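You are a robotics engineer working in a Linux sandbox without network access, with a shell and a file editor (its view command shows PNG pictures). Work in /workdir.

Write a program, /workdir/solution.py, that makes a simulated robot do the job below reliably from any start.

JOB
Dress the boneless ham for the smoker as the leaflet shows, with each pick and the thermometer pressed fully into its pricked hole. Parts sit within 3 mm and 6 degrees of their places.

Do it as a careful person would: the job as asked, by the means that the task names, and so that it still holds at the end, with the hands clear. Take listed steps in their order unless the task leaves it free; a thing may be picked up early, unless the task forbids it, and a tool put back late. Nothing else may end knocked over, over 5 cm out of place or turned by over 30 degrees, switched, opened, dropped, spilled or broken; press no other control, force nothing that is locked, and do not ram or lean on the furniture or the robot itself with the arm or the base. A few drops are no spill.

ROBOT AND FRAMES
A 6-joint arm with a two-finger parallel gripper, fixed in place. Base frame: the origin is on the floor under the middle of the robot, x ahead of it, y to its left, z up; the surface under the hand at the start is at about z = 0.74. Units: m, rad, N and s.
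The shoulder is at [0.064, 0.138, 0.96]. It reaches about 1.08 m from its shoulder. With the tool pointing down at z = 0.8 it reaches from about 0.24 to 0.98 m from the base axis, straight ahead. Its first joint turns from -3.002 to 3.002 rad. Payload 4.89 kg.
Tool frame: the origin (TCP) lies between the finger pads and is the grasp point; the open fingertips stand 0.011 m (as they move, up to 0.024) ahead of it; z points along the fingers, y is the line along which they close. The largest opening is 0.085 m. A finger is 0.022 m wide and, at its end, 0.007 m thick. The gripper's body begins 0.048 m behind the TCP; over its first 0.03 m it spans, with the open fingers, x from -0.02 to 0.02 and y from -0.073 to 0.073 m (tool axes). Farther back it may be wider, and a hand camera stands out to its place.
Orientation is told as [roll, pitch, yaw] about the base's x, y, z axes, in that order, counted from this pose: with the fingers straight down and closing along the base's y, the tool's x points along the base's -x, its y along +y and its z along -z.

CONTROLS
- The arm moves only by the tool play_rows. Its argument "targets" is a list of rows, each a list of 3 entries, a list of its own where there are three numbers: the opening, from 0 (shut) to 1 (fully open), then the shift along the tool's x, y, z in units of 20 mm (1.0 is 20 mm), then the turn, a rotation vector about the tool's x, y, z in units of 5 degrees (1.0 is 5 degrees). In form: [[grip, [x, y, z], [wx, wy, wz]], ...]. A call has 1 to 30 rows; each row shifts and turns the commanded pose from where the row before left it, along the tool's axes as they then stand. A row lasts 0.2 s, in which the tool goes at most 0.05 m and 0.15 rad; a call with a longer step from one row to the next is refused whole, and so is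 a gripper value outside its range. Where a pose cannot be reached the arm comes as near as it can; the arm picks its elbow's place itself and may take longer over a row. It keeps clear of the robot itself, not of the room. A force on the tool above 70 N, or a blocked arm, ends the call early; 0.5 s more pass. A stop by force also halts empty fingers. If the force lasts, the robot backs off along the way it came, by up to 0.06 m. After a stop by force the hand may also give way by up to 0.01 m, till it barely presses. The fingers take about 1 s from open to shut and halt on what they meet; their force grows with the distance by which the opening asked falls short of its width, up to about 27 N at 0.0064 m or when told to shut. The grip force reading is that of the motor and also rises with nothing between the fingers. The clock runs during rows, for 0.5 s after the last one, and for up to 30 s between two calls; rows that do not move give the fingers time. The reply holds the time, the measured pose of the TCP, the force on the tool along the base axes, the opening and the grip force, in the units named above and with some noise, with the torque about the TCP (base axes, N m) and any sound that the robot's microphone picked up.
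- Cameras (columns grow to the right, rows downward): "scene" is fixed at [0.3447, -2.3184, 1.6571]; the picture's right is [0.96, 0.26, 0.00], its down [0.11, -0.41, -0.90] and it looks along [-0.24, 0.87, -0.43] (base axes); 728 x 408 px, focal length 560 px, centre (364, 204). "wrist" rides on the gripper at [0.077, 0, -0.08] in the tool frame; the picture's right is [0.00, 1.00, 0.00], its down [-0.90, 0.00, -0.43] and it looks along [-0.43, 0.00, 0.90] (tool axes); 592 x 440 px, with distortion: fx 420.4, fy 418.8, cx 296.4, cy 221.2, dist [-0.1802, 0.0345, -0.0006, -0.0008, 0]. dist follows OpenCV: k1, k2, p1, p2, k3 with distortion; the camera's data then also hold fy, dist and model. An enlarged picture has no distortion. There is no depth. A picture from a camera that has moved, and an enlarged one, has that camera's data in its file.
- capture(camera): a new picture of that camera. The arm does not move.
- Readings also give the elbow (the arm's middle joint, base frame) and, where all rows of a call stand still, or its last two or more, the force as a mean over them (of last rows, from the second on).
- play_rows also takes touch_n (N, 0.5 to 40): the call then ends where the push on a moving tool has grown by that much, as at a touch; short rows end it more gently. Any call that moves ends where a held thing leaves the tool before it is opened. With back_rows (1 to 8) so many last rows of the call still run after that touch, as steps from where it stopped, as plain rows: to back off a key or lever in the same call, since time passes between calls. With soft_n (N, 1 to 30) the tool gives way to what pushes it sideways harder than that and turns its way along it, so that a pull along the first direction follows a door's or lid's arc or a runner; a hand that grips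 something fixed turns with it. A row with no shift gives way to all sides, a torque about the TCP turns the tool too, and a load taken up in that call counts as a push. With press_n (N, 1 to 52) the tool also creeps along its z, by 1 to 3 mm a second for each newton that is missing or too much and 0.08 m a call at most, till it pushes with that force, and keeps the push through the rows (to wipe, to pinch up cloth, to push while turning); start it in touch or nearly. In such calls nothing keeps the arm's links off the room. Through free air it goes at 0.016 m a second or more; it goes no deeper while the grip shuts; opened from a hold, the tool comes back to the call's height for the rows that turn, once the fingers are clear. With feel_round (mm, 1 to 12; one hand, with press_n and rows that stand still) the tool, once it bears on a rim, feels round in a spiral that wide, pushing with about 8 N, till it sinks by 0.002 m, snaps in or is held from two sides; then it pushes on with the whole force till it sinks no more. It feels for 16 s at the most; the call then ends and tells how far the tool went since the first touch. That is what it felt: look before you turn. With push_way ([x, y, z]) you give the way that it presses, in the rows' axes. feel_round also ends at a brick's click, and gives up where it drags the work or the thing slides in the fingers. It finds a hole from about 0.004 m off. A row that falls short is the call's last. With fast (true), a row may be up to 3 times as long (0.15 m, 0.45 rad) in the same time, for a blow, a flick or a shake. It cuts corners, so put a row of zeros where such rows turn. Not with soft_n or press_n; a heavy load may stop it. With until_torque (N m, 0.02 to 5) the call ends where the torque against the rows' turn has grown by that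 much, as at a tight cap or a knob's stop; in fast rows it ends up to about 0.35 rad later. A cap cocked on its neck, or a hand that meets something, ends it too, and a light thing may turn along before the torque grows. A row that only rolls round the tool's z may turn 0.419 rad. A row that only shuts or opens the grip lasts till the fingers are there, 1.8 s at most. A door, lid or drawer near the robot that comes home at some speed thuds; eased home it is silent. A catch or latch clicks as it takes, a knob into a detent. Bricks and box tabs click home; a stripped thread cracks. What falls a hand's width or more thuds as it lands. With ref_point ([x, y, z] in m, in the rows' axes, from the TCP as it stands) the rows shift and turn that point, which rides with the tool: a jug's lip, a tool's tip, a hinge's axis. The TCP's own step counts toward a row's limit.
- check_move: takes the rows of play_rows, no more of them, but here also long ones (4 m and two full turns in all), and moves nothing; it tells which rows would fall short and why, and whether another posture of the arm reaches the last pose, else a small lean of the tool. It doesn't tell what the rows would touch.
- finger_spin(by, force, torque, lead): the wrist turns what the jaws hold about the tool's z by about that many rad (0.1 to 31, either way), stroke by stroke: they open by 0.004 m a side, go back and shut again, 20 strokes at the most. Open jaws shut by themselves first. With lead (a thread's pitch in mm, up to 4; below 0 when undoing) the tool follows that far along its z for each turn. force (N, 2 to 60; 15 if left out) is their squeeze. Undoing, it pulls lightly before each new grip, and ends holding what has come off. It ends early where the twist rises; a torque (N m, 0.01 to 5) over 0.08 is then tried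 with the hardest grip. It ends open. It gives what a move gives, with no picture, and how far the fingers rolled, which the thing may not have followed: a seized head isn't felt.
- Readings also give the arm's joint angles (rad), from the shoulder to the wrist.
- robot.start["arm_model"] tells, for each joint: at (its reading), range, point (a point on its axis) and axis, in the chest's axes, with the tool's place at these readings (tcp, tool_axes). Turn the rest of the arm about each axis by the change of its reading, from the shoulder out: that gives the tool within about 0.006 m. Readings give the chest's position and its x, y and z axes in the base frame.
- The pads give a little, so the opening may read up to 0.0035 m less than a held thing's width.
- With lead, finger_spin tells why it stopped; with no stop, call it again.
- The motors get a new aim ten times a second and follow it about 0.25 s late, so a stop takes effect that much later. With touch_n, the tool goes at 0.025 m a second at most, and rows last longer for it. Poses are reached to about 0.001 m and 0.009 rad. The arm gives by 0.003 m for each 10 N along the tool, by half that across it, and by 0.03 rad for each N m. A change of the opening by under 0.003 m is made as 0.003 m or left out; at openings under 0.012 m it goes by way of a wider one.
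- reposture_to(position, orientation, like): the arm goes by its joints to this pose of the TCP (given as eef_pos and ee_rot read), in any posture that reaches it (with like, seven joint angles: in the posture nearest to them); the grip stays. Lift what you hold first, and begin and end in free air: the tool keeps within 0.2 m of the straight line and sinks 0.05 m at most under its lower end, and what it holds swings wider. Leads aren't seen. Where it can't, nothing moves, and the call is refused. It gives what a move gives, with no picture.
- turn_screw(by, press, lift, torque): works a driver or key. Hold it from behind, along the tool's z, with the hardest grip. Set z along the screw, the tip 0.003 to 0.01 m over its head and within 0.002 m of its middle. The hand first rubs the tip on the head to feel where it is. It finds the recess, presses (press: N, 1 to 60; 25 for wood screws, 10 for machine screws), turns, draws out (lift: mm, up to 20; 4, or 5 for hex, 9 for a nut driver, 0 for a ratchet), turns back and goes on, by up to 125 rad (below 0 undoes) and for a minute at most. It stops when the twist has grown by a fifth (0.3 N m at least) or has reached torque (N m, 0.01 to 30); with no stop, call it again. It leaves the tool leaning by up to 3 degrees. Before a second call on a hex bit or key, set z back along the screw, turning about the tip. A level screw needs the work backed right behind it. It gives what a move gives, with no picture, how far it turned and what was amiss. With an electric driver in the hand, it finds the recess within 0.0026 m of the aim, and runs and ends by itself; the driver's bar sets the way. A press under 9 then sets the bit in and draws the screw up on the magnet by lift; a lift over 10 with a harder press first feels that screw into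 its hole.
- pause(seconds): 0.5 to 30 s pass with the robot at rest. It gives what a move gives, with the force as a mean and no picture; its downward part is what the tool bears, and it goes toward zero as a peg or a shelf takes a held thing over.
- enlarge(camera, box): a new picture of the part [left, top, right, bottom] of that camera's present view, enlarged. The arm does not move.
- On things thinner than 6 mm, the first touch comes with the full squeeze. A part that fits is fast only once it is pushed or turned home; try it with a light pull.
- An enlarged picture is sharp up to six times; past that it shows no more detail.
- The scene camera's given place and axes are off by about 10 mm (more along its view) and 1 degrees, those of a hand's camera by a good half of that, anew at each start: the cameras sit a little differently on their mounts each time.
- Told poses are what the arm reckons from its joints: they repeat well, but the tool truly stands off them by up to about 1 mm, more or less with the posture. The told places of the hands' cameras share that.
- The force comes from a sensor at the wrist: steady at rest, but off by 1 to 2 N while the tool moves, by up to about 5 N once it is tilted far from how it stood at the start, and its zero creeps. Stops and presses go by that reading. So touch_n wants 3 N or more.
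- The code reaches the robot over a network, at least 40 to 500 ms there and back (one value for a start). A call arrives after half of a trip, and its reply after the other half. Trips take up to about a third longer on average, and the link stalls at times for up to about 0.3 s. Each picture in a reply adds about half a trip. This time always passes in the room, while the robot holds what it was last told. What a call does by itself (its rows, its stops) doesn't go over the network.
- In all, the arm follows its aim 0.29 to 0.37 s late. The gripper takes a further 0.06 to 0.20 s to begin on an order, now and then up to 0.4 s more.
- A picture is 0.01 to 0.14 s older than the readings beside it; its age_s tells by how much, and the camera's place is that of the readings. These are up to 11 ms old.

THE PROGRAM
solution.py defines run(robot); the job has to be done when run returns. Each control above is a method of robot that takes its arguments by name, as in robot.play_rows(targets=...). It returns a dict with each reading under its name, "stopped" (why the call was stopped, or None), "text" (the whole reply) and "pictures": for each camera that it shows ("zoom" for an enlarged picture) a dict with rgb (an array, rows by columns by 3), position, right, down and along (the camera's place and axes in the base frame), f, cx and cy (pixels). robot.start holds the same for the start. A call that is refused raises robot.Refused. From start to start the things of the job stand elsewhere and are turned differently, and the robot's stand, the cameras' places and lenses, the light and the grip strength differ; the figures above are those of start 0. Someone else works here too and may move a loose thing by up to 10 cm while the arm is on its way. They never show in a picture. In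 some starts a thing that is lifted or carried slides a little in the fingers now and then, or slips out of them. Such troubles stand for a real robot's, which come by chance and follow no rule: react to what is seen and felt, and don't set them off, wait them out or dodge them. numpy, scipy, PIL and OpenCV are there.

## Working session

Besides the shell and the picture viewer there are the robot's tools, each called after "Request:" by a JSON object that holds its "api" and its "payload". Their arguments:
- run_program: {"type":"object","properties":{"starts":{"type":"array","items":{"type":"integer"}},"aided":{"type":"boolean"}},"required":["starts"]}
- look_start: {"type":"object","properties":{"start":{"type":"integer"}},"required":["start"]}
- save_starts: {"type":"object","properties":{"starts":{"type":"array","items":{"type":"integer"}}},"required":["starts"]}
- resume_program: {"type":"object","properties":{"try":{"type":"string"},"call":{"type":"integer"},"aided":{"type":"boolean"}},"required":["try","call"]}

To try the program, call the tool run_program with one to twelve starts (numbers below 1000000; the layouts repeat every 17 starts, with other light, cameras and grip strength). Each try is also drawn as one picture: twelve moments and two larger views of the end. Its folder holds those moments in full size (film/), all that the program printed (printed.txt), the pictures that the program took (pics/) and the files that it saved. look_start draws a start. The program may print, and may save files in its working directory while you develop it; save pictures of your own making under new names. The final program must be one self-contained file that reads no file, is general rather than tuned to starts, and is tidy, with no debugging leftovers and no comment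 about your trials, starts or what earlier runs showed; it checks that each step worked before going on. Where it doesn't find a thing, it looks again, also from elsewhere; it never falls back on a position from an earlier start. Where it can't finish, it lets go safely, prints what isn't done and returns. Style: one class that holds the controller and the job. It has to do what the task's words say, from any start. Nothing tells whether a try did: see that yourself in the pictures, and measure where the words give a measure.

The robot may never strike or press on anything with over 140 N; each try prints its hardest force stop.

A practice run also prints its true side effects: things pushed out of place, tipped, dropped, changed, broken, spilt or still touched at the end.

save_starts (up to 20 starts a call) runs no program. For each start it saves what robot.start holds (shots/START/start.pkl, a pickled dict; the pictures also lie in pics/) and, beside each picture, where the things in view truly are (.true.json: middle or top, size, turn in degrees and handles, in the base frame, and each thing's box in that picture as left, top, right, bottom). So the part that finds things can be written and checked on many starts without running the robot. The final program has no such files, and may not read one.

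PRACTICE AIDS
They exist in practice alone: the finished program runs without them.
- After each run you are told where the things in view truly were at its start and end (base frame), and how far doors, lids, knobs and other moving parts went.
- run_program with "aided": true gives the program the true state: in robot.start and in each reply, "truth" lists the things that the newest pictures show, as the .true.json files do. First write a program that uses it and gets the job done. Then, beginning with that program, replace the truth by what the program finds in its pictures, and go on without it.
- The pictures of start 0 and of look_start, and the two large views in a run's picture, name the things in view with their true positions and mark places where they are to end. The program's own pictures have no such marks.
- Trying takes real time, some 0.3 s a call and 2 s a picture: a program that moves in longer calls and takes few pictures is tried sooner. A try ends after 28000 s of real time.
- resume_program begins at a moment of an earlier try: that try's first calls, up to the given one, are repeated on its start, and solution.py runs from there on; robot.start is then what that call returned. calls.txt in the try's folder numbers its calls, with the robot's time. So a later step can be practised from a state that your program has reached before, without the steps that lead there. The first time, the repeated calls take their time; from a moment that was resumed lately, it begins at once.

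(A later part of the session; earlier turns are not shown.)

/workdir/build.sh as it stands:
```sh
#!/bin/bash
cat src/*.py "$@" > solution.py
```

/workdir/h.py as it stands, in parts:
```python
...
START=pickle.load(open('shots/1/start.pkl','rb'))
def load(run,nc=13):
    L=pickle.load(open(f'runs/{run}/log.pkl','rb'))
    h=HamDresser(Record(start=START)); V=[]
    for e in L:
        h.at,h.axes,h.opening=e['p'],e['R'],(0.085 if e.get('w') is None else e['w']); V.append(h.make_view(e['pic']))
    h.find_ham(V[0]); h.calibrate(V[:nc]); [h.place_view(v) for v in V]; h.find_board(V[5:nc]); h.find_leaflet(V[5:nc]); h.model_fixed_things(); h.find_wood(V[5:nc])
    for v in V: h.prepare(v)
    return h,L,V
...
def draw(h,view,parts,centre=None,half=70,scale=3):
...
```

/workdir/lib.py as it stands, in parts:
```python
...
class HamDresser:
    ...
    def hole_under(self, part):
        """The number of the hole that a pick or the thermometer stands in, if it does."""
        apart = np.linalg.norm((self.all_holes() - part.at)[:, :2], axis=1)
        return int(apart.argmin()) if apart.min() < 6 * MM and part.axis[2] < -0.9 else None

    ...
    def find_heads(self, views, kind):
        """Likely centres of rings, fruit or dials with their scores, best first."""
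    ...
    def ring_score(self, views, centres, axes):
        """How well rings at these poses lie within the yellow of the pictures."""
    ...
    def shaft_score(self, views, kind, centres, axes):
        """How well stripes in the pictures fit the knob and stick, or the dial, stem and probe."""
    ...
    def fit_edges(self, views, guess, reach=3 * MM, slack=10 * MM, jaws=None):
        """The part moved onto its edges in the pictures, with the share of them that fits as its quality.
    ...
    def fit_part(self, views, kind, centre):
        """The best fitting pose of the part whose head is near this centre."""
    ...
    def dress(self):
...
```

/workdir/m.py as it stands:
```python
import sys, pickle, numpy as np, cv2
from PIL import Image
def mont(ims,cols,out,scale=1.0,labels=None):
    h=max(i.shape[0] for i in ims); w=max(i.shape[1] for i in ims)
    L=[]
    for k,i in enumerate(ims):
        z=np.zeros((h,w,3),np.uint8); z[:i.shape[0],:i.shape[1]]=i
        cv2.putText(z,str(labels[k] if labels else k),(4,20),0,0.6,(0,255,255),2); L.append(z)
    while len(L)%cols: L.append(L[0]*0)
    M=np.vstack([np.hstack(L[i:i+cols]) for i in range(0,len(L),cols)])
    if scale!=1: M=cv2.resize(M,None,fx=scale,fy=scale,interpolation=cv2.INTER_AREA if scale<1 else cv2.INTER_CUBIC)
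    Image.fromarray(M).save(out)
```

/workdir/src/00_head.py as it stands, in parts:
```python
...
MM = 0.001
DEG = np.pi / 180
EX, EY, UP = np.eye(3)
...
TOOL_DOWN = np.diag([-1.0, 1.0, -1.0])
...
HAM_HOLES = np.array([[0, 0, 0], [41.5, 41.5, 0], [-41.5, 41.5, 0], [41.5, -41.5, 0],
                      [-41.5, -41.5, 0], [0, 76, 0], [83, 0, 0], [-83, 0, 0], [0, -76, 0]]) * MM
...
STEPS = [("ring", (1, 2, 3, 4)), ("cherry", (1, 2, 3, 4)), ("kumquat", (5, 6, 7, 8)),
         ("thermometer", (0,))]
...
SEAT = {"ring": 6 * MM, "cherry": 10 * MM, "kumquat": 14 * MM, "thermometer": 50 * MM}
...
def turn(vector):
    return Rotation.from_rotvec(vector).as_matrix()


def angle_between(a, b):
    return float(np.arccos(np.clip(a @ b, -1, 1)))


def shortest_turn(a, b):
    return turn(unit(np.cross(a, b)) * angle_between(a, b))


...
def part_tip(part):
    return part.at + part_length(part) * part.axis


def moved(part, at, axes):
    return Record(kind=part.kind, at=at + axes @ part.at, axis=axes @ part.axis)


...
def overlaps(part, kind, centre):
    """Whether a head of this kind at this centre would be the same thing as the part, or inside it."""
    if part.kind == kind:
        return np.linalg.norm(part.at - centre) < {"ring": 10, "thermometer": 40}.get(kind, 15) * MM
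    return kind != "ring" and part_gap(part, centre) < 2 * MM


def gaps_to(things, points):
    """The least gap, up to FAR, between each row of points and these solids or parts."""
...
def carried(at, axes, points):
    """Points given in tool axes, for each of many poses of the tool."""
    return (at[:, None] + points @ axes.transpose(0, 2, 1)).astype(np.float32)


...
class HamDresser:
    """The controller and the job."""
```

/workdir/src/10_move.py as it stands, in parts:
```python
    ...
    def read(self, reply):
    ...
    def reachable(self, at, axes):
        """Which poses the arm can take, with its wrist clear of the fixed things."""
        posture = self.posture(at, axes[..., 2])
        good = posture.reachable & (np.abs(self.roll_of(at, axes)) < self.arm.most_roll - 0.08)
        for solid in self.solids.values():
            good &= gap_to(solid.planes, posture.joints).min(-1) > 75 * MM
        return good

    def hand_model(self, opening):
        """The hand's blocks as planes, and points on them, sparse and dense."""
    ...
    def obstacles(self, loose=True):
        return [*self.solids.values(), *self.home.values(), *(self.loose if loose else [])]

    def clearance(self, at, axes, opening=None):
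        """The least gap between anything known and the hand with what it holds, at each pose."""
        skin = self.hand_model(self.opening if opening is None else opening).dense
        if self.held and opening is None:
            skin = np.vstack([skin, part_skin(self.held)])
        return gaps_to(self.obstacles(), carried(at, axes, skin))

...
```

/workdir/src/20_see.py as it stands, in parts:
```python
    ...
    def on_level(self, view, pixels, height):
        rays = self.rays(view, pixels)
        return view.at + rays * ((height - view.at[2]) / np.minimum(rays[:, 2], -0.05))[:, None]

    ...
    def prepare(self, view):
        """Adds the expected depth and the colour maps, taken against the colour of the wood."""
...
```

```bash
cd /workdir; cat > dev.py <<'EOF'


import pickle, time, traceback, copy, os
np.set_printoptions(precision=1, suppress=True, linewidth=200)
LOG, PICS, STATES = [], [], {}
OFF = {'ring': 0, 'cherry': .01, 'kumquat': .01, 'thermometer': .047}
class Proxy:
    n = 0; truth = []; t = 0
    def __init__(s, robot): s.r = robot; s.start = robot.start; s.Refused = robot.Refused
    def __getattr__(s, name):
        def call(**k):
            o = getattr(s.r, name)(**k); Proxy.n += 1; Proxy.t = o.get('time_s', Proxy.t)
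            if name == 'capture': Proxy.truth = o.get('truth') or []
            if o['stopped']: print('  stop:', o['stopped'][:50], 'F', np.array(o['ft_force']))
            for l in o['text'].split('\n'):
                if 'heard' in l: print('  !!', l[:60])
            return o
        return call
def print(*a): LOG.append(f'{Proxy.n} ' + ' '.join(str(x) for x in a))
def terr(p):
    c = p.at + p.axis * OFF[p.kind]; T = [t for t in Proxy.truth if p.kind in t['name']]
    if not T: return ''
    t = min(T, key=lambda t: np.linalg.norm(t['centre'] - c))
    return f"err {(c - t['centre']) * 1000} dtilt {angle_between(p.axis, -UP) / DEG - t['tilt']:.0f} tilt {t['tilt']}"
class Dev(HamDresser):
    tag = ''
    def state(s): return copy.deepcopy({k: v for k, v in vars(s).items() if k not in ('robot', 'hands', 'rng')})
    def make_view(s, pic):
        PICS.append(dict(n=Proxy.n, pic={k: v for k, v in pic.items() if k != 'rgb'}, p=s.at.copy(), R=s.axes.copy(), w=s.opening, truth=Proxy.truth))
        return HamDresser.make_view(s, pic)
    def find_work_place(s):
        HamDresser.find_work_place(s); print('found', [p.kind[:2] + f'{p.merit:.1f}' for p in s.loose], 'table', round(s.table * 1000, 1))
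    def find_board(s, v):
        q = HamDresser.find_board(s, v); print('board q', round(q, 2)); return q
    def survey(s):
        HamDresser.survey(s); print('survey', [p.kind[:2] + f'{p.merit:.1f}' for p in s.loose])
    def advance(s, kind, holes):
        STATES[Proxy.n] = s.state(); print('== advance', kind, holes, f't={Proxy.t:.0f}'); return HamDresser.advance(s, kind, holes)
    def examine(s, part):
        STATES[Proxy.n] = s.state()
        p, v = HamDresser.examine(s, part); print('examine', p.kind, f'q{p.quality:.2f} m{p.merit:.2f}', terr(p), 'moved', (p.at - part.at) * 1000); return p, v
    def take(s, part, g, views):
        a = part.axis @ g.axes
        print('take', part.kind, f'cost {g.cost:.1f}', 'DPL'[g.use], f'w {g.width*1000:.0f} open {g.opening*1000:.0f} lean {np.arctan2(a[0],a[2])/DEG:.0f} ay {a[1]:.2f} tilt {angle_between(g.axes[:,2],-UP)/DEG:.0f}', 'blocked' if g.blocker else '')
        HamDresser.take(s, part, g, views); print(f'  held w {s.opening*1000:.1f} asked {s.asked*1000:.1f} f {s.squeeze:.1f}')
    def set_grip(s, w):
        HamDresser.set_grip(s, w)
        if s.tag == 'close': print(f'  grip {w*1000:.1f} -> {s.opening*1000:.1f} f {s.squeeze:.1f}')
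    def close_jaws(s, w):
        s.tag = 'close'; HamDresser.close_jaws(s, w); s.tag = ''
    def measure_held(s, slack):
        STATES[Proxy.n] = s.state()
        b = s.held; q = HamDresser.measure_held(s, slack); h = s.held
        print(f'measure q {q:.2f} lean {np.arctan2(h.axis[0],h.axis[2])/DEG:.0f}', 'dat', (h.at - b.at) * 1000, 'dtip', (part_tip(h) - part_tip(b)) * 1000, terr(moved(h, s.aim, s.aim_axes))); return q
    def pivot(s): print('pivot'); HamDresser.pivot(s)
    def lay_down(s): print('lay down'); HamDresser.lay_down(s)
    def press_home(s, part, hole):
        print('press', f'proud {(part.at[2]-s.holes[hole][2]-SEAT[part.kind])*1000:.1f}'); HamDresser.press_home(s, part, hole)
    def feel(s, at, axes=None, force=6.0, step=5 * MM):
        r = HamDresser.feel(s, at, axes, force, step)
        if not r: print('  felt', force, 'short by', (s.at - at) * 1000)
        return r
def run(robot):
    s = Dev(Proxy(robot)); t0 = time.time()
    try: s.dress()
    except Exception: print(traceback.format_exc())
    finally:
        print('end', f't={Proxy.t:.0f} real {time.time()-t0:.0f} cpu {time.process_time():.0f}')
        pickle.dump(dict(pics=PICS, states=STATES), open('log.pkl', 'wb')); open('log.txt', 'w').write('\n'.join(LOG) + '\n')
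EOF
./build.sh dev.py; python -c "import solution"
```

```text
(no output)
```

Request:
{"api": "run_program", "payload": {"starts": [1,11], "aided": true}}

```text
start 1: the program ran to its end; ended at 1987 s after 1296 calls; force stops 0; side effects: none; picture: runs/012_start1/film.png
truly, at the start (base frame, m): pineapple ring middle [0.329, 0.531, 0.758], turned 140.0 degrees; pineapple ring middle [0.226, 0.583, 0.758], turned -82.0 degrees; pineapple ring middle [0.184, 0.468, 0.758], turned 103.0 degrees; cherry pick middle [0.5, 0.046, 0.752], turned -144.0 degrees; cherry pick middle [0.506, 0.117, 0.764], turned 35.0 degrees; cherry pick middle [0.652, 0.199, 0.792], turned -45.0 degrees; cherry pick middle [0.733, 0.275, 0.764], turned -120.0 degrees; kumquat pick middle [0.656, 0.058, 0.762], turned 111.0 degrees; kumquat pick middle [0.593, 0.004, 0.762], turned -177.0 degrees; kumquat pick middle [0.714, 0.028, 0.764], turned -179.0 degrees; kumquat pick middle [0.769, 0.122, 0.764], turned -61.0 degrees; meat thermometer middle [0.834, 0.006, 0.751], turned -82.0 degrees; boneless ham middle [0.5, 0.323, 0.797], turned -45.0 degrees; carving board middle [0.493, 0.316, 0.773], turned -45.0 degrees
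truly, at the end (base frame, m): pineapple ring middle [0.48, 0.607, 0.746], turned 52.0 degrees; pineapple ring middle [0.316, 0.493, 0.758], turned 113.0 degrees; pineapple ring middle [0.5, 0.382, 0.848], turned -112.0 degrees; pineapple ring middle [0.557, 0.324, 0.848], turned 65.0 degrees; cherry pick middle [0.652, 0.199, 0.792], turned -45.0 degrees; kumquat pick middle [0.656, 0.058, 0.762], turned 111.0 degrees; meat thermometer middle [0.834, 0.006, 0.751], turned -82.0 degrees; boneless ham middle [0.5, 0.323, 0.797], turned -45.0 degrees; carving board middle [0.493, 0.316, 0.773], turned -45.0 degrees; ham garnish leaflet middle [0.724, 0.52, 0.873], turned -53.0 degrees

start 11: the program ran to its end; ended at 2865 s after 1695 calls; force stops 0; side effects: none; picture: runs/012_start11/film.png
truly, at the start (base frame, m): pineapple ring middle [0.269, 0.59, 0.758], turned -2.0 degrees; pineapple ring middle [0.258, 0.431, 0.758], turned -104.0 degrees; pineapple ring middle [0.12, 0.517, 0.758], turned -79.0 degrees; cherry pick middle [0.492, 0.132, 0.764], turned -175.0 degrees; cherry pick middle [0.685, -0.003, 0.752], turned 78.0 degrees; cherry pick middle [0.417, 0.12, 0.752], turned 126.0 degrees; cherry pick middle [0.717, 0.299, 0.764], turned 42.0 degrees; kumquat pick middle [0.501, 0.085, 0.752], turned -26.0 degrees; kumquat pick middle [0.741, 0.093, 0.762], turned -80.0 degrees; kumquat pick middle [0.723, 0.034, 0.752], turned -150.0 degrees; kumquat pick middle [0.719, 0.363, 0.752], turned 35.0 degrees; meat thermometer middle [0.579, 0.009, 0.757], turned -83.0 degrees
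truly, at the end (base frame, m): pineapple ring middle [0.465, 0.418, 0.848], turned 118.0 degrees; pineapple ring middle [0.523, 0.358, 0.848], turned -39.0 degrees; pineapple ring middle [0.406, 0.358, 0.848], turned -135.0 degrees; pineapple ring middle [0.464, 0.299, 0.848], turned -125.0 degrees; cherry pick middle [0.685, -0.003, 0.752], turned 78.0 degrees; cherry pick middle [0.259, 0.612, 0.764], turned -84.0 degrees; cherry pick middle [0.22, 0.468, 0.764], turned 0.0 degrees; kumquat pick middle [0.501, 0.084, 0.752], turned -25.0 degrees; kumquat pick middle [0.741, 0.093, 0.762], turned -80.0 degrees; kumquat pick middle [0.723, 0.034, 0.752], turned -150.0 degrees; kumquat pick middle [0.719, 0.363, 0.752], turned 35.0 degrees; meat thermometer middle [0.58, 0.009, 0.757], turned -83.0 degrees; boneless ham middle [0.465, 0.358, 0.797], turned -45.0 degrees; ham garnish leaflet middle [0.65, 0.59, 0.873], turned -39.0 degrees; carving board middle [0.458, 0.351, 0.773], turned -45.0 degrees
```

```bash
cd /workdir; head -70 runs/012_start1/log.txt | cut -c1-170; tail -3 runs/012_start1/log.txt
```

```text
67 board q 1.7
67 found ['ri1.8', 'ri1.8', 'ri1.8', 'ri1.8', 'ch1.5', 'ch1.5', 'ch1.5', 'ch1.4', 'ku1.7', 'ku1.6', 'ku1.5', 'ku1.5', 'th1.4'] table 739.7
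67 == advance ring [1, 2, 3, 4] t=83
81 examine ring q0.80 m1.73 err [-0.7 -0.9 -0.4] dtilt -1 tilt 17 moved [-0.1 -0.4  0.2]
81 take ring cost 0.7 D w 70 open 84 lean 14 ay 0.00 tilt 8 
88 Trying again: the ring has moved.
129 survey ['ri1.8', 'ri1.8', 'ri1.7', 'ri1.5', 'ch1.6', 'ch1.6', 'ch1.6', 'ch1.4', 'ku1.7', 'ku1.6', 'ku1.5', 'ku1.4', 'th1.4']
129 == advance ring [1, 2, 3, 4] t=188
146 examine ring q0.82 m1.75 err [-0.5 -0.5 -0.3] dtilt 1 tilt 0 moved [-0.2 -0.4  0.1]
146 take ring cost 0.9 D w 70 open 84 lean -1 ay -0.00 tilt 0 
156   grip 69.5 -> 70.4 f 0.0
157   grip 66.2 -> 67.5 f 4.8
159   held w 67.5 asked 66.2 f 3.7
164 measure q 0.73 lean -1 dat [-1.2 -0.4  1.3] dtip [-1.2 -0.4  1.3] err [-0.1 -0.5 -1.8] dtilt -0 tilt 1
186 examine ring q0.86 m1.79 err [ 0.1 -0.7 -0.2] dtilt 1 tilt 0 moved [-0.7 -0.1 -0.2]
186 == advance ring [2, 3, 4] t=277
202 examine ring q0.82 m1.55 err [ 0.1 -0.7 -0.5] dtilt 1 tilt 0 moved [ 0.3  0.3 -0.1]
202 take ring cost 1.1 D w 70 open 84 lean 1 ay 0.00 tilt 0 
212   grip 69.5 -> 69.5 f 0.6
213   grip 66.2 -> 68.0 f 3.1
214   grip 62.9 -> 66.4 f 9.8
216   held w 66.4 asked 62.9 f 9.7
221 measure q 0.67 lean -2 dat [-0.8 -0.8  1.9] dtip [-1.  -0.9  1.9] err [-0.2 -0.9 -2.4] dtilt 2 tilt 1
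244 examine ring q0.82 m1.69 err [-0.3 -0.2 -0.2] dtilt 1 tilt 0 moved [-0.5  0.8  0.1]
244 == advance ring [3, 4] t=370
260 examine ring q0.84 m1.68 err [-0.7 -0.5 -0.3] dtilt 1 tilt 0 moved [-0.  -0.2 -0.3]
260 take ring cost 1.1 D w 70 open 84 lean -1 ay -0.00 tilt 0 
270   grip 69.5 -> 70.0 f 1.4
271   grip 66.2 -> 67.5 f 5.1
273   held w 67.5 asked 66.2 f 5.0
280 measure q 0.78 lean -2 dat [-0.9 -0.3  2.9] dtip [-1.  -0.3  2.9] err [ 0.3 -0.2 -2. ] dtilt -0 tilt 1
303 examine ring q0.84 m1.77 err [-0.2 -0.2 -0.4] dtilt 1 tilt 0 moved [-1.  -0.6 -0.6]
303 Trying again: the ring did not stay at its hole.
349 survey ['ri1.8', 'ri1.7', 'ch1.6', 'ch1.6', 'ch1.5', 'ch1.3', 'ku1.7', 'ku1.6', 'ku1.6', 'ku1.6', 'th1.3']
349 == advance ring [3, 4] t=514
366 examine ring q0.84 m1.65 err [-0.4  0.1  0.2] dtilt 1 tilt 0 moved [-0.4  0.3  0.8]
366 take ring cost 2.4 D w 70 open 84 lean -1 ay -0.00 tilt 0 
376   grip 69.5 -> 70.4 f 0.1
377   grip 66.2 -> 68.0 f 4.3
379   held w 68.0 asked 66.2 f 4.6
379 Trying again: the hand has no room to set the ring in.
381 lay down
389 == advance ring [3, 4] t=595
406 examine ring q0.82 m1.55 err [-0.6 -1.1 -0. ] dtilt 1 tilt 0 moved [ 0.2 -0.2 -0.8]
406 take ring cost 0.9 D w 70 open 84 lean -1 ay 0.00 tilt 0 
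416   grip 69.5 -> 70.0 f 1.2
417   grip 66.2 -> 67.5 f 5.6
419   held w 67.5 asked 66.2 f 4.9
419 Trying again: the hand has no room to set the ring in.
421 lay down
429 == advance ring [3, 4] t=660
444 examine ring q0.76 m1.37 err [-0.1 -0.8 -0.6] dtilt 1 tilt 0 moved [ 0.1 -0.4 -1.7]
444 take ring cost 1.4 D w 70 open 84 lean -1 ay -0.00 tilt 1 
454   grip 69.5 -> 69.3 f 0.1
455   grip 66.2 -> 67.5 f 3.5
456   grip 62.9 -> 66.0 f 7.9
458   held w 66.0 asked 62.9 f 7.4
458 Trying again: the hand has no room to set the ring in.
460 lay down
468 == advance ring [3, 4] t=720
484 examine ring q0.75 m1.66 err [-0.1 -0.  -0.5] dtilt 1 tilt 0 moved [-0.  -0.4 -1.8]
484 take ring cost 1.5 D w 70 open 84 lean -1 ay -0.00 tilt 1 
494   grip 69.5 -> 69.5 f 0.1
495   grip 66.2 -> 67.5 f 2.9
496   grip 62.9 -> 65.6 f 10.2
498   held w 65.6 asked 62.9 f 9.1
498 Trying again: the hand has no room to set the ring in.
500 lay down
508 == advance ring [3, 4] t=781
524 examine ring q0.85 m1.76 err [-0.2  0.  -0.4] dtilt 1 tilt 0 moved [ 0.2 -0.4 -1.9]
1286 Not done (the ring step took too many tries). Still to be placed: 2 x ring, 4 x cherry, 4 x kumquat, 1 x thermometer.
1286 lay down
1296 end t=1987 real 2670 cpu 221
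```

```bash
cd /workdir; grep -n "advance cherry" runs/012_start11/log.txt | head -1; awk '/advance cherry/{f=1} f' runs/012_start11/log.txt | head -60 | cut -c1-170; tail -3 runs/012_start11/log.txt
```

```text
35:327 == advance cherry [1, 2, 3, 4] t=492
327 == advance cherry [1, 2, 3, 4] t=492
343 examine cherry q0.81 m1.63 err [ 0.2 -0.5  0.4] dtilt 1 tilt 101 moved [ 0.  -0.3  0.4]
343 take cherry cost 1.3 P w 22 open 36 lean 102 ay 0.00 tilt 0 
353   grip 22.0 -> 21.9 f 0.8
354   grip 18.7 -> 21.3 f 5.9
356   held w 21.3 asked 18.7 f 5.4
356 pivot
363 Trying again: the hand has no room to set the cherry in.
365 lay down
374 == advance cherry [1, 2, 3, 4] t=577
391 examine cherry q0.75 m1.55 err [0.2 0.2 0. ] dtilt 1 tilt 101 moved [ 0.4 -0.2 -0.2]
391 take cherry cost 1.6 P w 22 open 36 lean 102 ay 0.00 tilt 0 
401   grip 22.0 -> 21.9 f 0.6
402   grip 18.7 -> 20.8 f 7.6
404   held w 20.8 asked 18.7 f 7.1
404 pivot
411 Trying again: the hand has no room to set the cherry in.
413 lay down
422 == advance cherry [1, 2, 3, 4] t=661
438 examine cherry q0.76 m1.47 err [ 0.8 -0.5  0.2] dtilt 1 tilt 101 moved [ 2.9  0.  -4.5]
438 take cherry cost 1.4 P w 22 open 36 lean 102 ay 0.00 tilt 0 
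448   grip 22.0 -> 22.4 f 0.0
449   grip 18.7 -> 21.3 f 6.0
451   held w 21.3 asked 18.7 f 6.2
451 pivot
460 Trying again: the hand has no room to set the cherry in.
462 lay down
471 == advance cherry [1, 2, 3, 4] t=751
488 examine cherry q0.72 m1.52 err [ 0.3 -0.2  0.8] dtilt 1 tilt 101 moved [ 2.4  0.4 -4.6]
488 take cherry cost 1.8 P w 22 open 36 lean 102 ay 0.00 tilt 0 
498   grip 22.0 -> 21.9 f 0.5
499   grip 18.7 -> 21.3 f 6.1
501   held w 21.3 asked 18.7 f 6.0
501 pivot
510 Trying again: the hand has no room to set the cherry in.
512 lay down
521 == advance cherry [1, 2, 3, 4] t=839
535 examine cherry q0.69 m1.35 err [-0.1 -0.7  0.5] dtilt 1 tilt 101 moved [ 2.9  1.8 -3.1]
535 take cherry cost 1.9 P w 22 open 36 lean 102 ay -0.00 tilt 0 
545   grip 22.0 -> 21.9 f 0.7
546   grip 18.7 -> 20.8 f 9.8
548   held w 20.8 asked 18.7 f 10.2
548 pivot
557 Trying again: the hand has no room to set the cherry in.
559 lay down
568 == advance cherry [1, 2, 3, 4] t=920
583 examine cherry q0.70 m1.54 err [ 0.7 -0.4  0.2] dtilt 1 tilt 101 moved [ 2.1  0.4 -3.7]
583 take cherry cost 1.9 P w 22 open 36 lean 102 ay -0.00 tilt 0 
593   grip 22.0 -> 21.9 f 0.1
594   grip 18.7 -> 21.3 f 6.1
596   held w 21.3 asked 18.7 f 6.1
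596 pivot
604   stop: stopped in row 13: the force on the tool changed b F [-1.7  1.   1.7]
607 measure q 0.76 lean 32 dat [-1.1  0.  -0.1] dtip [-0.  -1.7 -0.8] err [ 0.4 -0.9 -3.8] dtilt -9 tilt 73
607 Trying again: the hand met something while it turned the pick.
609 lay down
618 == advance cherry [1, 2, 3, 4] t=1004
634 examine cherry q0.70 m1.50 err [ 0.8 -0.7  0.1] dtilt 1 tilt 101 moved [-3.3 -0.6 -3.5]
634 take cherry cost 1.9 P w 22 open 36 lean 102 ay 0.00 tilt 0 
644   grip 22.0 -> 21.9 f 0.4
1684 Not done (the cherry step took too many tries). Still to be placed: 4 x cherry, 4 x kumquat, 1 x thermometer.
1684 lay down
1695 end t=2865 real 3989 cpu 226
```

```bash
cd /workdir; cat >> h.py <<'EOF'
from PIL import Image
class Run:
    def __init__(s,name):
        s.name=name; d=pickle.load(open(f'runs/{name}/log.pkl','rb')); s.pics={p['n']:p for p in d['pics']}; s.states=d['states']
    def ctl(s,n):
        h=HamDresser(Record(start=START)); k=max(k for k in s.states if k<=n); import copy
        vars(h).update(copy.deepcopy(s.states[k])); s.h=h; return h
    def rgb(s,n): return np.array(Image.open(f'runs/{s.name}/pics/{n:03d}_wrist.png').convert('RGB'))
    def view(s,n,h=None):
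        h=h or s.h; e=s.pics[n]; keep=h.at,h.axes,h.opening
        h.at,h.axes,h.opening=e['p'],e['R'],e['w']; v=h.prepare(h.make_view(dict(e['pic'],rgb=s.rgb(n)))); h.at,h.axes,h.opening=keep
        v.truth=e['truth']; v.n=n; return v
    def between(s,a,b): return [n for n in s.pics if a<n<=b]
EOF
cat > t11.py <<'EOF'
from h import *
r=Run('012_start11'); h=r.ctl(343)
print([(p.kind[:2],((p.at-h.ham.at)*1000).round().tolist()) for p in h.loose]); print({k:((p.at-h.holes[k[1]])*1000).round(1).tolist() for k,p in h.home.items()})
h=r.ctl(607); print(h.held,h.opening); h.held.axis=np.array([.5,0,.866])
held=h.held; centre=h.holes[1]+0.028*UP
axes = turn(np.arange(0, 360, 30)[:, None] * DEG * UP) @ shortest_turn(TOOL_DOWN @ held.axis, -UP) @ TOOL_DOWN
at = centre - axes @ held.at
print(h.clearance(at,axes,h.opening)*1000,h.reachable(at,axes))
for t in h.obstacles(): print(getattr(t,'kind','solid'),round(gaps_to([t],carried(at,axes,h.hand_model(h.opening).dense)).max()*1000,1),end='; ')
r=Run('012_start1'); h=r.ctl(81); v=r.view(88); print(); print([(t['name'],t['centre']) for t in v.truth if 'ring' in t['name']],[(t['name'],t['centre']) for t in r.pics[81]['truth'] if 'ring' in t['name']])
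ims=[v.rgb.astype(np.uint8)]
for n in (164,221,280):
    h=r.ctl(n); v=r.view(n); ims.append(draw(h,v,[moved(h.held,v.tool_at,v.tool_axes)],scale=1))
r=Run('012_start11');h=r.ctl(607); v=r.view(607); p=moved(h.held,v.tool_at,v.tool_axes);ims.append(draw(h,v,[p],p.at,70,3))
mont(ims,3,'tmp/a.png',0.8)
EOF
export OMP_NUM_THREADS=1; python t11.py; grep -c . runs/012_start1/calls.txt; awk '{print $4}' runs/012_start1/calls.txt | sort | uniq -c; sed -n 129,186p runs/012_start1/calls.txt | awk '{printf "%s:%s%s ", $1,$2,substr($4,1,2)}'
```

```text
[('ku', [-0.0, 59.0, 38.0]), ('ku', [-59.0, -0.0, 40.0]), ('ku', [10.0, 32.0, 18.0]), ('th', [-55.0, -54.0, 6.0]), ('ku', [-1.0, -59.0, 37.0]), ('th', [-440.0, 54.0, -83.0]), ('ku', [59.0, 0.0, 40.0]), ('ch', [210.0, -361.0, -92.0]), ('ch', [258.0, -66.0, -80.0]), ('ch', [-41.0, -232.0, -92.0]), ('ch', [26.0, -217.0, -81.0]), ('ku', [262.0, -333.0, -91.0]), ('ku', [267.0, -268.0, -80.0]), ('ku', [246.0, 9.0, -91.0]), ('ku', [30.0, -287.0, -92.0]), ('th', [68.0, -358.0, -82.0])]
{('ring', 1): [-0.6, -0.3, 5.6], ('ring', 2): [0.0, 0.4, 5.6], ('ring', 3): [-1.2, -0.8, 5.9], ('ring', 4): [-0.3, -0.6, 6.2]}
namespace(kind='cherry', at=array([0., 0., 0.]), axis=array([ 0.5, -0. ,  0.9])) 0.0208
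[-0.6 -0.4 -0.6 -0.7 -0.8 -0.8 -0.6 -0.5 -0.7 -0.8 -0.8 -0.7] [ True  True  True  True  True  True  True False  True  True  True  True]
solid 30.0; solid 17.3; solid 30.0; solid 30.0; solid 30.0; solid 30.0; solid 30.0; solid 30.0; ring 5.9; ring 30.0; ring 30.0; ring 30.0; cherry 30.0; kumquat 30.0; cherry 30.0; kumquat 30.0; kumquat 30.0; kumquat 30.0; kumquat 30.0; thermometer 30.0; kumquat 30.0; thermometer 30.0; kumquat -0.4; cherry 30.0; kumquat 30.0; kumquat 30.0; thermometer 30.0; 1296
    153 capture
    460 pause
    683 play_rows
129:188.0ca 130:201.7pl 131:202.8pa 132:204.9pl 133:206.0pa 134:207.1pa 135:207.2ca 136:211.1pl 137:212.2pa 138:213.2pl 139:214.3pa 140:215.4pa 141:215.5ca 142:216.6pl 143:218.7pl 144:219.8pa 145:221.1pa 146:221.2ca 147:224.9pl 148:227.0pl 149:228.1pa 150:229.3pl 151:230.4pa 152:231.5pa 153:231.6ca 154:233.0pl 155:234.9pl 156:236.4pl 157:237.6pl 158:239.3pl 159:241.3pl 160:242.7pl 161:245.7pl 162:246.8pa 163:247.9pa 164:248.0ca 165:249.7pl 166:250.8pa 167:251.8pl 168:253.5pl 169:255.1pl 170:256.6pl 171:257.9pl 172:259.1pl 173:260.9pl 174:262.0pa 175:263.1pa 176:263.2ca 177:267.5pl 178:268.6pa 179:269.6pl 180:270.7pa 181:271.8pa 182:271.9ca 183:274.5pl 184:275.6pa 185:276.7pa 186:276.8ca Traceback (most recent call last):
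  File "/workdir/t11.py", line 10, in <module>
    r=Run('012_start1'); h=r.ctl(81); v=r.view(88); print(); print([(t['name'],t['centre']) for t in v.truth if 'ring' in t['name']],[(t['name'],t['centre']) for t in r.pics[81]['truth'] if 'ring' in t['name']])
                                        ~~~~~~^^^^
  File "/workdir/h.py", line 39, in view
    h.at,h.axes,h.opening=e['p'],e['R'],e['w']; v=h.prepare(h.make_view(dict(e['pic'],rgb=s.rgb(n)))); h.at,h.axes,h.opening=keep
                                                                                          ~~~~~^^^
  File "/workdir/h.py", line 36, in rgb
    def rgb(s,n): return np.array(Image.open(f'runs/{s.name}/pics/{n:03d}_wrist.png').convert('RGB'))
                                  ~~~~~~~~~~^^^^^^^^^^^^^^^^^^^^^^^^^^^^^^^^^^^^^^^^^
    fp = builtins.open(filename, "rb")
FileNotFoundError: [Errno 2] No such file or directory: 'runs/012_start1/pics/088_wrist.png'
```

View /workdir/tmp/a.png

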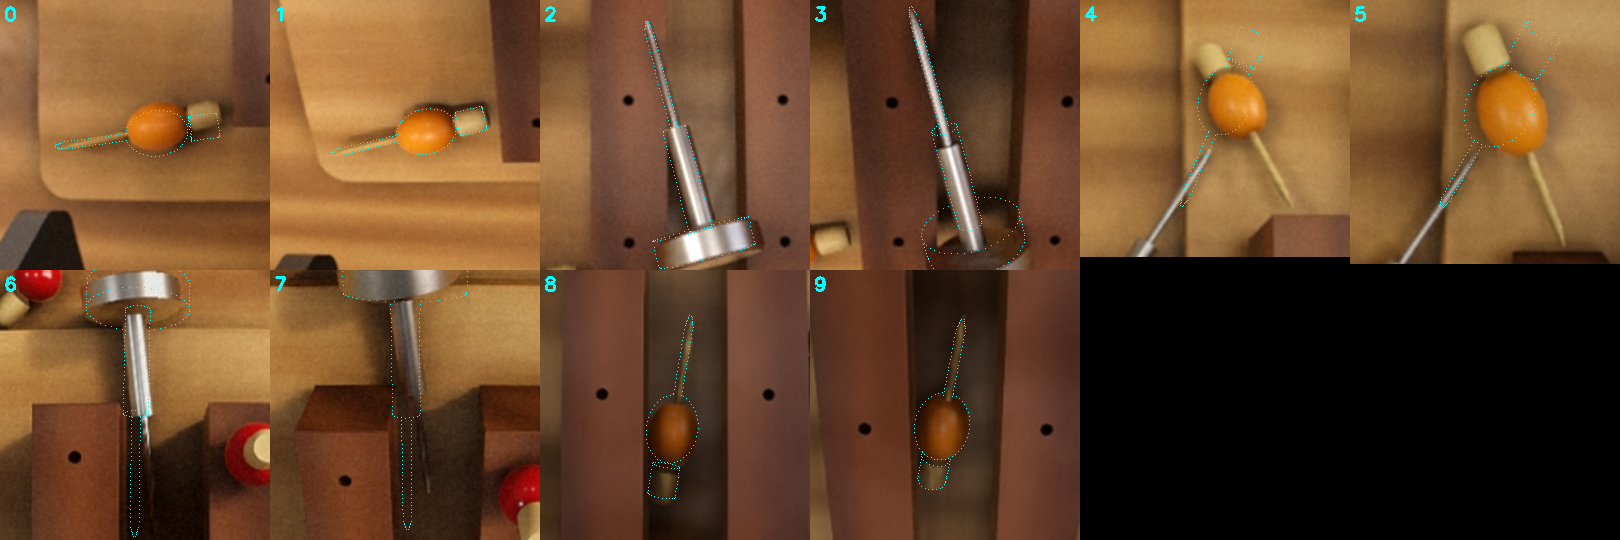

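```bash
cd /workdir; ls runs/012_start1/pics | grep png | tr '\n' ' '; echo; ls runs/012_start11/pics | grep png | tr '\n' ' '; ls runs/012_start11/film | head -20; ls -la runs/012_start11/
```

```text
000_scene.png 000_wrist.png 006_wrist.png 013_wrist.png 019_wrist.png 026_wrist.png 031_wrist.png 037_wrist.png 044_wrist.png 051_wrist.png 057_wrist.png 064_wrist.png 069_wrist.png 075_wrist.png 080_wrist.png 087_wrist.png 092_wrist.png 097_wrist.png 1002_wrist.png 1009_wrist.png 1015_wrist.png 1022_wrist.png 1043_wrist.png 1048_wrist.png 1054_wrist.png 105_wrist.png 1062_wrist.png 1083_wrist.png 1089_wrist.png 1094_wrist.png 1102_wrist.png 1124_wrist.png 1130_wrist.png 1135_wrist.png 1142_wrist.png 115_wrist.png 1164_wrist.png 1170_wrist.png 1176_wrist.png 1183_wrist.png 1205_wrist.png 120_wrist.png 1211_wrist.png 1216_wrist.png 1223_wrist.png 1246_wrist.png 1252_wrist.png 1258_wrist.png 1265_wrist.png 127_wrist.png 1286_wrist.png 1292_wrist.png 1297_wrist.png 1305_wrist.png 131_wrist.png 1327_wrist.png 1333_wrist.png 1337_wrist.png 1344_wrist.png 137_wrist.png 141_wrist.png 147_wrist.png 151_wrist.png 158_wrist.png 165_wrist.png 170_wrist.png 178_wrist.png 190_wrist.png 203_wrist.png 210_wrist.png 214_wrist.png 221_wrist.png 225_wrist.png 232_wrist.png 240_wrist.png 253_wrist.png 265_wrist.png 272_wrist.png 277_wrist.png 284_wrist.png 288_wrist.png 294_wrist.png 302_wrist.png 316_wrist.png 328_wrist.png 335_wrist.png 340_wrist.png 348_wrist.png 355_wrist.png 361_wrist.png 366_wrist.png 370_wrist.png 377_wrist.png 382_wrist.png 388_wrist.png 395_wrist.png 401_wrist.png 406_wrist.png 414_wrist.png 436_wrist.png 442_wrist.png 448_wrist.png 456_wrist.png 478_wrist.png 484_wrist.png 488_wrist.png 495_wrist.png 518_wrist.png 523_wrist.png 530_wrist.png 537_wrist.png 560_wrist.png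 565_wrist.png 571_wrist.png 580_wrist.png 601_wrist.png 606_wrist.png 611_wrist.png 618_wrist.png 640_wrist.png 645_wrist.png 651_wrist.png 658_wrist.png 681_wrist.png 686_wrist.png 692_wrist.png 699_wrist.png 722_wrist.png 728_wrist.png 734_wrist.png 741_wrist.png 764_wrist.png 768_wrist.png 772_wrist.png 779_wrist.png 801_wrist.png 805_wrist.png 811_wrist.png 818_wrist.png 840_wrist.png 846_wrist.png 852_wrist.png 859_wrist.png 881_wrist.png 887_wrist.png 892_wrist.png 899_wrist.png 921_wrist.png 927_wrist.png 933_wrist.png 940_wrist.png 962_wrist.png 968_wrist.png 973_wrist.png 980_wrist.png 
000_scene.png 000_wrist.png 006_wrist.png 010_wrist.png 015_wrist.png 020_wrist.png 025_wrist.png 030_wrist.png 035_wrist.png 040_wrist.png 045_wrist.png 052_wrist.png 059_wrist.png 066_wrist.png 071_wrist.png 077_wrist.png 084_wrist.png 092_wrist.png 097_wrist.png 1026_wrist.png 102_wrist.png 1030_wrist.png 1036_wrist.png 1043_wrist.png 1075_wrist.png 107_wrist.png 1081_wrist.png 1085_wrist.png 1092_wrist.png 1123_wrist.png 112_wrist.png 1130_wrist.png 1135_wrist.png 1142_wrist.png 1173_wrist.png 1179_wrist.png 117_wrist.png 1184_wrist.png 1192_wrist.png 1223_wrist.png 1229_wrist.png 1235_wrist.png 1242_wrist.png 124_wrist.png 1274_wrist.png 1279_wrist.png 1283_wrist.png 1290_wrist.png 1306_wrist.png 130_wrist.png 1323_wrist.png 1329_wrist.png 1335_wrist.png 1342_wrist.png 134_wrist.png 1359_wrist.png 1376_wrist.png 1382_wrist.png 1386_wrist.png 1393_wrist.png 1424_wrist.png 142_wrist.png 1430_wrist.png 1435_wrist.png 1442_wrist.png 1474_wrist.png 1480_wrist.png 1485_wrist.png 1492_wrist.png 1509_wrist.png 1526_wrist.png 1532_wrist.png 1537_wrist.png 1544_wrist.png 155_wrist.png 1575_wrist.png 1581_wrist.png 1585_wrist.png 1592_wrist.png 1624_wrist.png 1629_wrist.png 1635_wrist.png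 1642_wrist.png 1674_wrist.png 1680_wrist.png 1686_wrist.png 168_wrist.png 1693_wrist.png 1724_wrist.png 1730_wrist.png 1735_wrist.png 173_wrist.png 1742_wrist.png 179_wrist.png 186_wrist.png 190_wrist.png 197_wrist.png 205_wrist.png 217_wrist.png 230_wrist.png 235_wrist.png 240_wrist.png 247_wrist.png 253_wrist.png 259_wrist.png 266_wrist.png 278_wrist.png 291_wrist.png 297_wrist.png 301_wrist.png 308_wrist.png 314_wrist.png 321_wrist.png 330_wrist.png 342_wrist.png 354_wrist.png 361_wrist.png 367_wrist.png 373_wrist.png 378_wrist.png 384_wrist.png 391_wrist.png 422_wrist.png 429_wrist.png 435_wrist.png 442_wrist.png 473_wrist.png 478_wrist.png 484_wrist.png 492_wrist.png 524_wrist.png 530_wrist.png 537_wrist.png 544_wrist.png 576_wrist.png 581_wrist.png 586_wrist.png 593_wrist.png 625_wrist.png 631_wrist.png 635_wrist.png 643_wrist.png 660_wrist.png 677_wrist.png 682_wrist.png 688_wrist.png 695_wrist.png 727_wrist.png 733_wrist.png 740_wrist.png 747_wrist.png 779_wrist.png 784_wrist.png 788_wrist.png 795_wrist.png 827_wrist.png 833_wrist.png 838_wrist.png 845_wrist.png 877_wrist.png 883_wrist.png 888_wrist.png 896_wrist.png 927_wrist.png 932_wrist.png 937_wrist.png 944_wrist.png 975_wrist.png 982_wrist.png 987_wrist.png 994_wrist.png 00_0s.png
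01_45s.png
02_121s.png
03_234s.png
04_479s.png
05_734s.png
06_1001s.png
07_1237s.png
08_1692s.png
09_2081s.png
10_2694s.png
11_2865s.png
total 2520
drwxr-xr-x  4 agent agent    4096 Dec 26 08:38 .
drwxr-xr-x 33 agent agent    4096 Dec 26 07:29 ..
-rw-r--r--  1 agent agent   36324 Jan  1  1970 calls.txt
drwxr-xr-x  2 agent agent    4096 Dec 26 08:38 film
-rw-r--r--  1 agent agent 1568668 Jan  1  1970 film.png
-rw-r--r--  1 agent agent  837347 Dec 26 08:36 log.pkl
-rw-r--r--  1 agent agent   14109 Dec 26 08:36 log.txt
drwxr-xr-x  2 agent agent   16384 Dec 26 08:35 pics
-rw-r--r--  1 agent agent       0 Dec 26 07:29 printed.txt
-rw-r--r--  1 agent agent   86290 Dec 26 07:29 solution.py
```

```bash
cd /workdir; python - <<'EOF'
s=open('h.py').read()
s=s.replace("s.states=d['states']","s.states=d['states']\n        import glob; fs=sorted(glob.glob(f'runs/{name}/pics/*_wrist.png'),key=lambda f:int(f.split('/')[-1].split('_')[0]))[1:]; s.files=dict(zip(s.pics,fs))")
s=s.replace("Image.open(f'runs/{s.name}/pics/{n:03d}_wrist.png')","Image.open(s.files[n])")
open('h.py','w').write(s)
EOF
export OMP_NUM_THREADS=1; python t11.py | tail -1
```

```text
[('pineapple ring', [0.48, 0.607, 0.746]), ('pineapple ring', [0.329, 0.531, 0.758]), ('pineapple ring', [0.226, 0.583, 0.758]), ('pineapple ring', [0.184, 0.468, 0.758])] [('pineapple ring', [0.414, 0.619, 0.756]), ('pineapple ring', [0.329, 0.531, 0.758]), ('pineapple ring', [0.226, 0.583, 0.758]), ('pineapple ring', [0.184, 0.468, 0.758])]
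```

View /workdir/tmp/a.png

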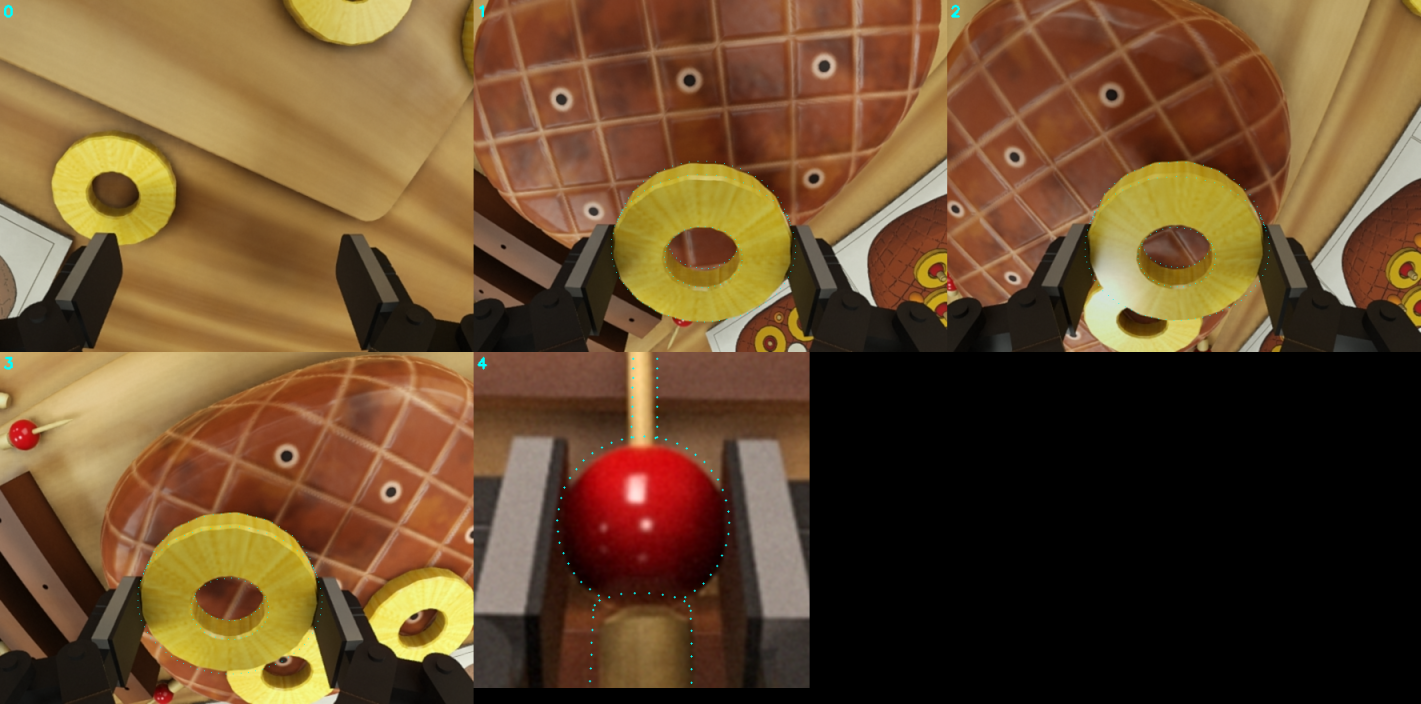

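```bash
cd /workdir; cat > t12.py <<'EOF'
from h import *
r=Run('012_start1')
for n,hole in ((186,1),(244,2),(303,3)):
    k=max(k for k in r.states if k<n-5); h=r.ctl(k); p=h.loose[-1]; h2=r.ctl(n+60 if n==303 else n)
    print(k,'hole',h.holes[hole]*1000,'letgo',(p.at-h.holes[hole])*1000,'at-aim',(h.at-h.aim)*1000,'tilt',angle_between(p.axis,-UP)/DEG)
print(h.ham,h.mount*1000,h.told_shift*1000)
print((h.holes-h.ham.at-HAM_HOLES@turn(UP*h.ham.yaw).T)*1000)
ims=[]
for n in (164,221,280):
    h=r.ctl(n); v=r.view(n); p=moved(h.held,v.tool_at,v.tool_axes); f=h.fit_edges([v],p,1.6*MM,2*MM,v.tool_axes[:,1]); print((f.at-p.at)@v.tool_axes*1000, (v.tool_at-v.read_at)*1000, Rotation.from_matrix(v.tool_axes.T@v.read_axes).as_rotvec()*1000)
    ims.append(draw(h,v,[p,f],p.at,120,2.4))
mont(ims,3,'tmp/a.png',0.9)
EOF
export OMP_NUM_THREADS=1; python t12.py
```

```text
171 hole [558.4 323.  841.7] letgo [-0.6  0.4  6.4] at-aim [-0.8  0.6  0.5] tilt 0.1940159970819118
228 hole [499.8 381.6 841.6] letgo [ 0.4 -0.6  6. ] at-aim [0.3 0.5 0.3] tilt 0.22955342922693875
287 hole [499.9 264.4 841.7] letgo [-0.1 -1.   6.5] at-aim [-0.  -0.9 -0.1] tilt 0.2503149233810025
namespace(at=array([0.5, 0.3, 0.8]), yaw=np.float64(-0.7847624793725156)) [  1.7   0.7 -11.5  -2.    7.9  -3.3] [ 0.9  1.1 -0.1]
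[[ 0.   0.   0. ]
 [-0.1 -0.   0. ]
 [ 0.  -0.1 -0. ]
 [ 0.   0.1  0. ]
 [ 0.1 -0.  -0. ]
 [-0.1 -0.1 -0.1]
 [-0.   0.1  0.1]
 [ 0.1 -0.1 -0. ]
 [ 0.   0.1 -0. ]]
[-1.2 -0.4  1.3] [-0.1  0.1  0.1] [ 0.6 -0.2  0.4]
[-0.3 -0.9  1.3] [ 0.1 -0.3  0.1] [1.8 0.2 0.1]
[-0.6 -0.3  2.4] [ 0.  -0.2  0.3] [-0.3 -0.5  0.9]
```

View /workdir/tmp/a.png

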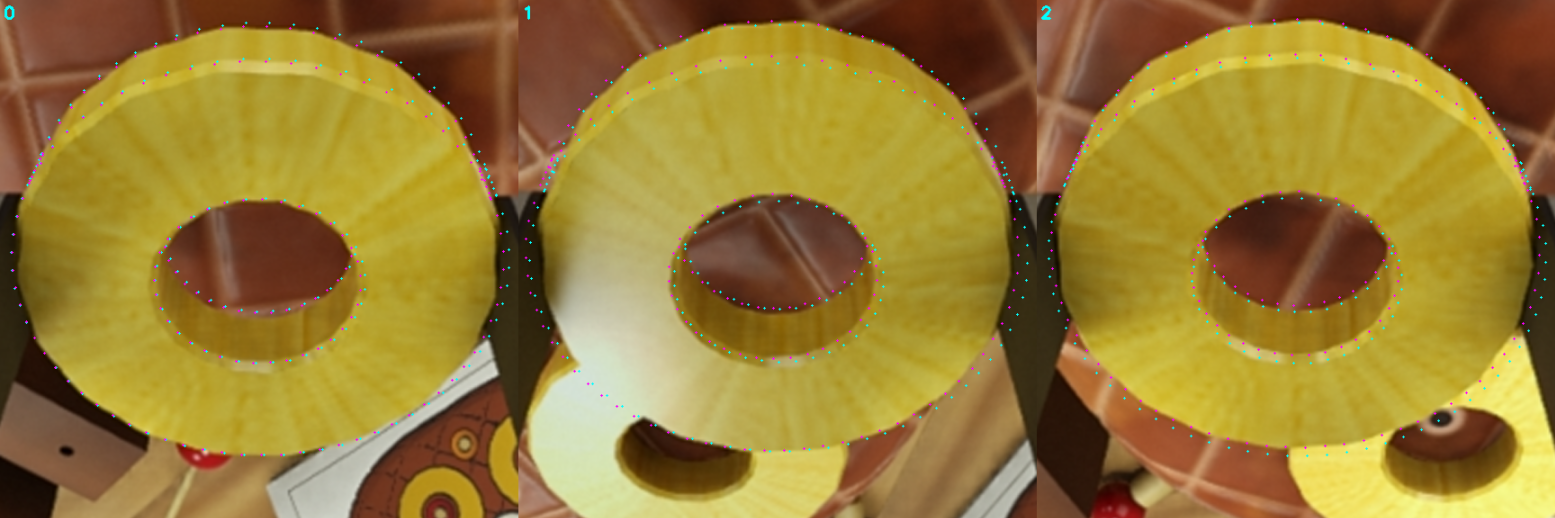

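```bash
cd /workdir; cat > t13.py <<'EOF'
from h import *
import re
rows=[]
for name in sys.argv[1:]:
    r=Run(name); ex=[int(l.split()[0]) for l in open(f'runs/{name}/log.txt') if ' examine ' in l][:12]
    for n in ex:
        ns=[k for k in r.pics if k<=n][-3:]; h=r.ctl(ns[0]-1); h.loose=[]; W=[r.view(k) for k in ns]; T=list({tuple(t['centre']):t for v in W for t in v.truth}.values())
        c=h.on_level(W[0],[W[0].centre],h.table+0.05)[0]
        for kind,_ in STEPS:
            for at,sc in h.find_heads(W,kind)[:6]:
                if np.linalg.norm(at-c)>0.16 or any(overlaps(o,kind,at) for o in h.home.values()): continue
                p=h.fit_part(W,kind,at); e,dt,t=terr(p,T); pose=p.at[None],p.axis[None]
                sh=h.ring_score(W,*pose)[0] if kind=='ring' else h.shaft_score(W,kind,*pose)[0]
                ok=t is not None and np.linalg.norm(e)<5 and abs(dt)<12
                rows.append((kind[:2],'T' if ok else ('near' if t is not None and np.linalg.norm(e)<25 else 'F'),p.quality,sc,sh,p.merit+0.5*sc,h.hole_under(p) is not None))
import collections
G=collections.defaultdict(list)
for r in rows: G[r[0],r[1],r[6]].append(r[2:6])
for k in sorted(G):
    a=np.array(G[k]); print(k,len(a),'q,patch,shaft,merit min',(a.min(0)*100).round(),'max',(a.max(0)*100).round())
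EOF
export OMP_NUM_THREADS=1; (python t13.py 012_start1 > tmp/o1 2>&1 & python t13.py 012_start11 > tmp/o2 2>&1; wait); cat tmp/o1; echo; cat tmp/o2
```

```text
('ch', 'T', False) 2 q,patch,shaft,merit min [ 72.  85.  46. 138.] max [ 78.  85.  50. 146.]
('ch', 'T', True) 3 q,patch,shaft,merit min [ 82.  68.  10. 151.] max [ 92.  75.  17. 163.]
('ku', 'F', False) 30 q,patch,shaft,merit min [ 14.  33. -10.  28.] max [29. 56. 29. 59.]
('ku', 'F', True) 1 q,patch,shaft,merit min [31. 45. 23. 89.] max [31. 45. 23. 89.]
('ri', 'T', False) 10 q,patch,shaft,merit min [ 75.  68.  77. 136.] max [ 86.  90.  98. 178.]
('ri', 'T', True) 4 q,patch,shaft,merit min [ 81.  84.  90. 165.] max [ 86.  90.  98. 179.]
('ri', 'near', False) 1 q,patch,shaft,merit min [ 45.  75.  84. 117.] max [ 45.  75.  84. 117.]
('th', 'F', False) 5 q,patch,shaft,merit min [10. 30.  9. 30.] max [21. 68. 58. 83.]
('th', 'F', True) 1 q,patch,shaft,merit min [25. 30.  1. 75.] max [25. 30.  1. 75.]

('ch', 'T', False) 7 q,patch,shaft,merit min [ 57.  73.   9. 103.] max [ 77.  90.  85. 157.]
('ku', 'F', False) 20 q,patch,shaft,merit min [16. 30.  4. 37.] max [36. 57. 35. 65.]
('ku', 'F', True) 5 q,patch,shaft,merit min [33. 36. 15. 86.] max [41. 41. 37. 95.]
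('ku', 'T', False) 2 q,patch,shaft,merit min [ 79.  82.  80. 163.] max [ 87.  87.  81. 168.]
('ri', 'F', False) 1 q,patch,shaft,merit min [36. 40. 73. 79.] max [36. 40. 73. 79.]
('ri', 'T', False) 5 q,patch,shaft,merit min [ 77.  82.  90. 162.] max [ 84.  90.  98. 177.]
('ri', 'T', True) 4 q,patch,shaft,merit min [ 80.  90.  98. 173.] max [ 86.  90.  98. 179.]
('th', 'F', False) 8 q,patch,shaft,merit min [21. 42. 24. 57.] max [28. 60. 52. 75.]
('th', 'F', True) 3 q,patch,shaft,merit min [32. 36.  0. 85.] max [38. 39.  1. 93.]
('th', 'near', False) 1 q,patch,shaft,merit min [33. 81. 37. 92.] max [33. 81. 37. 92.]
```

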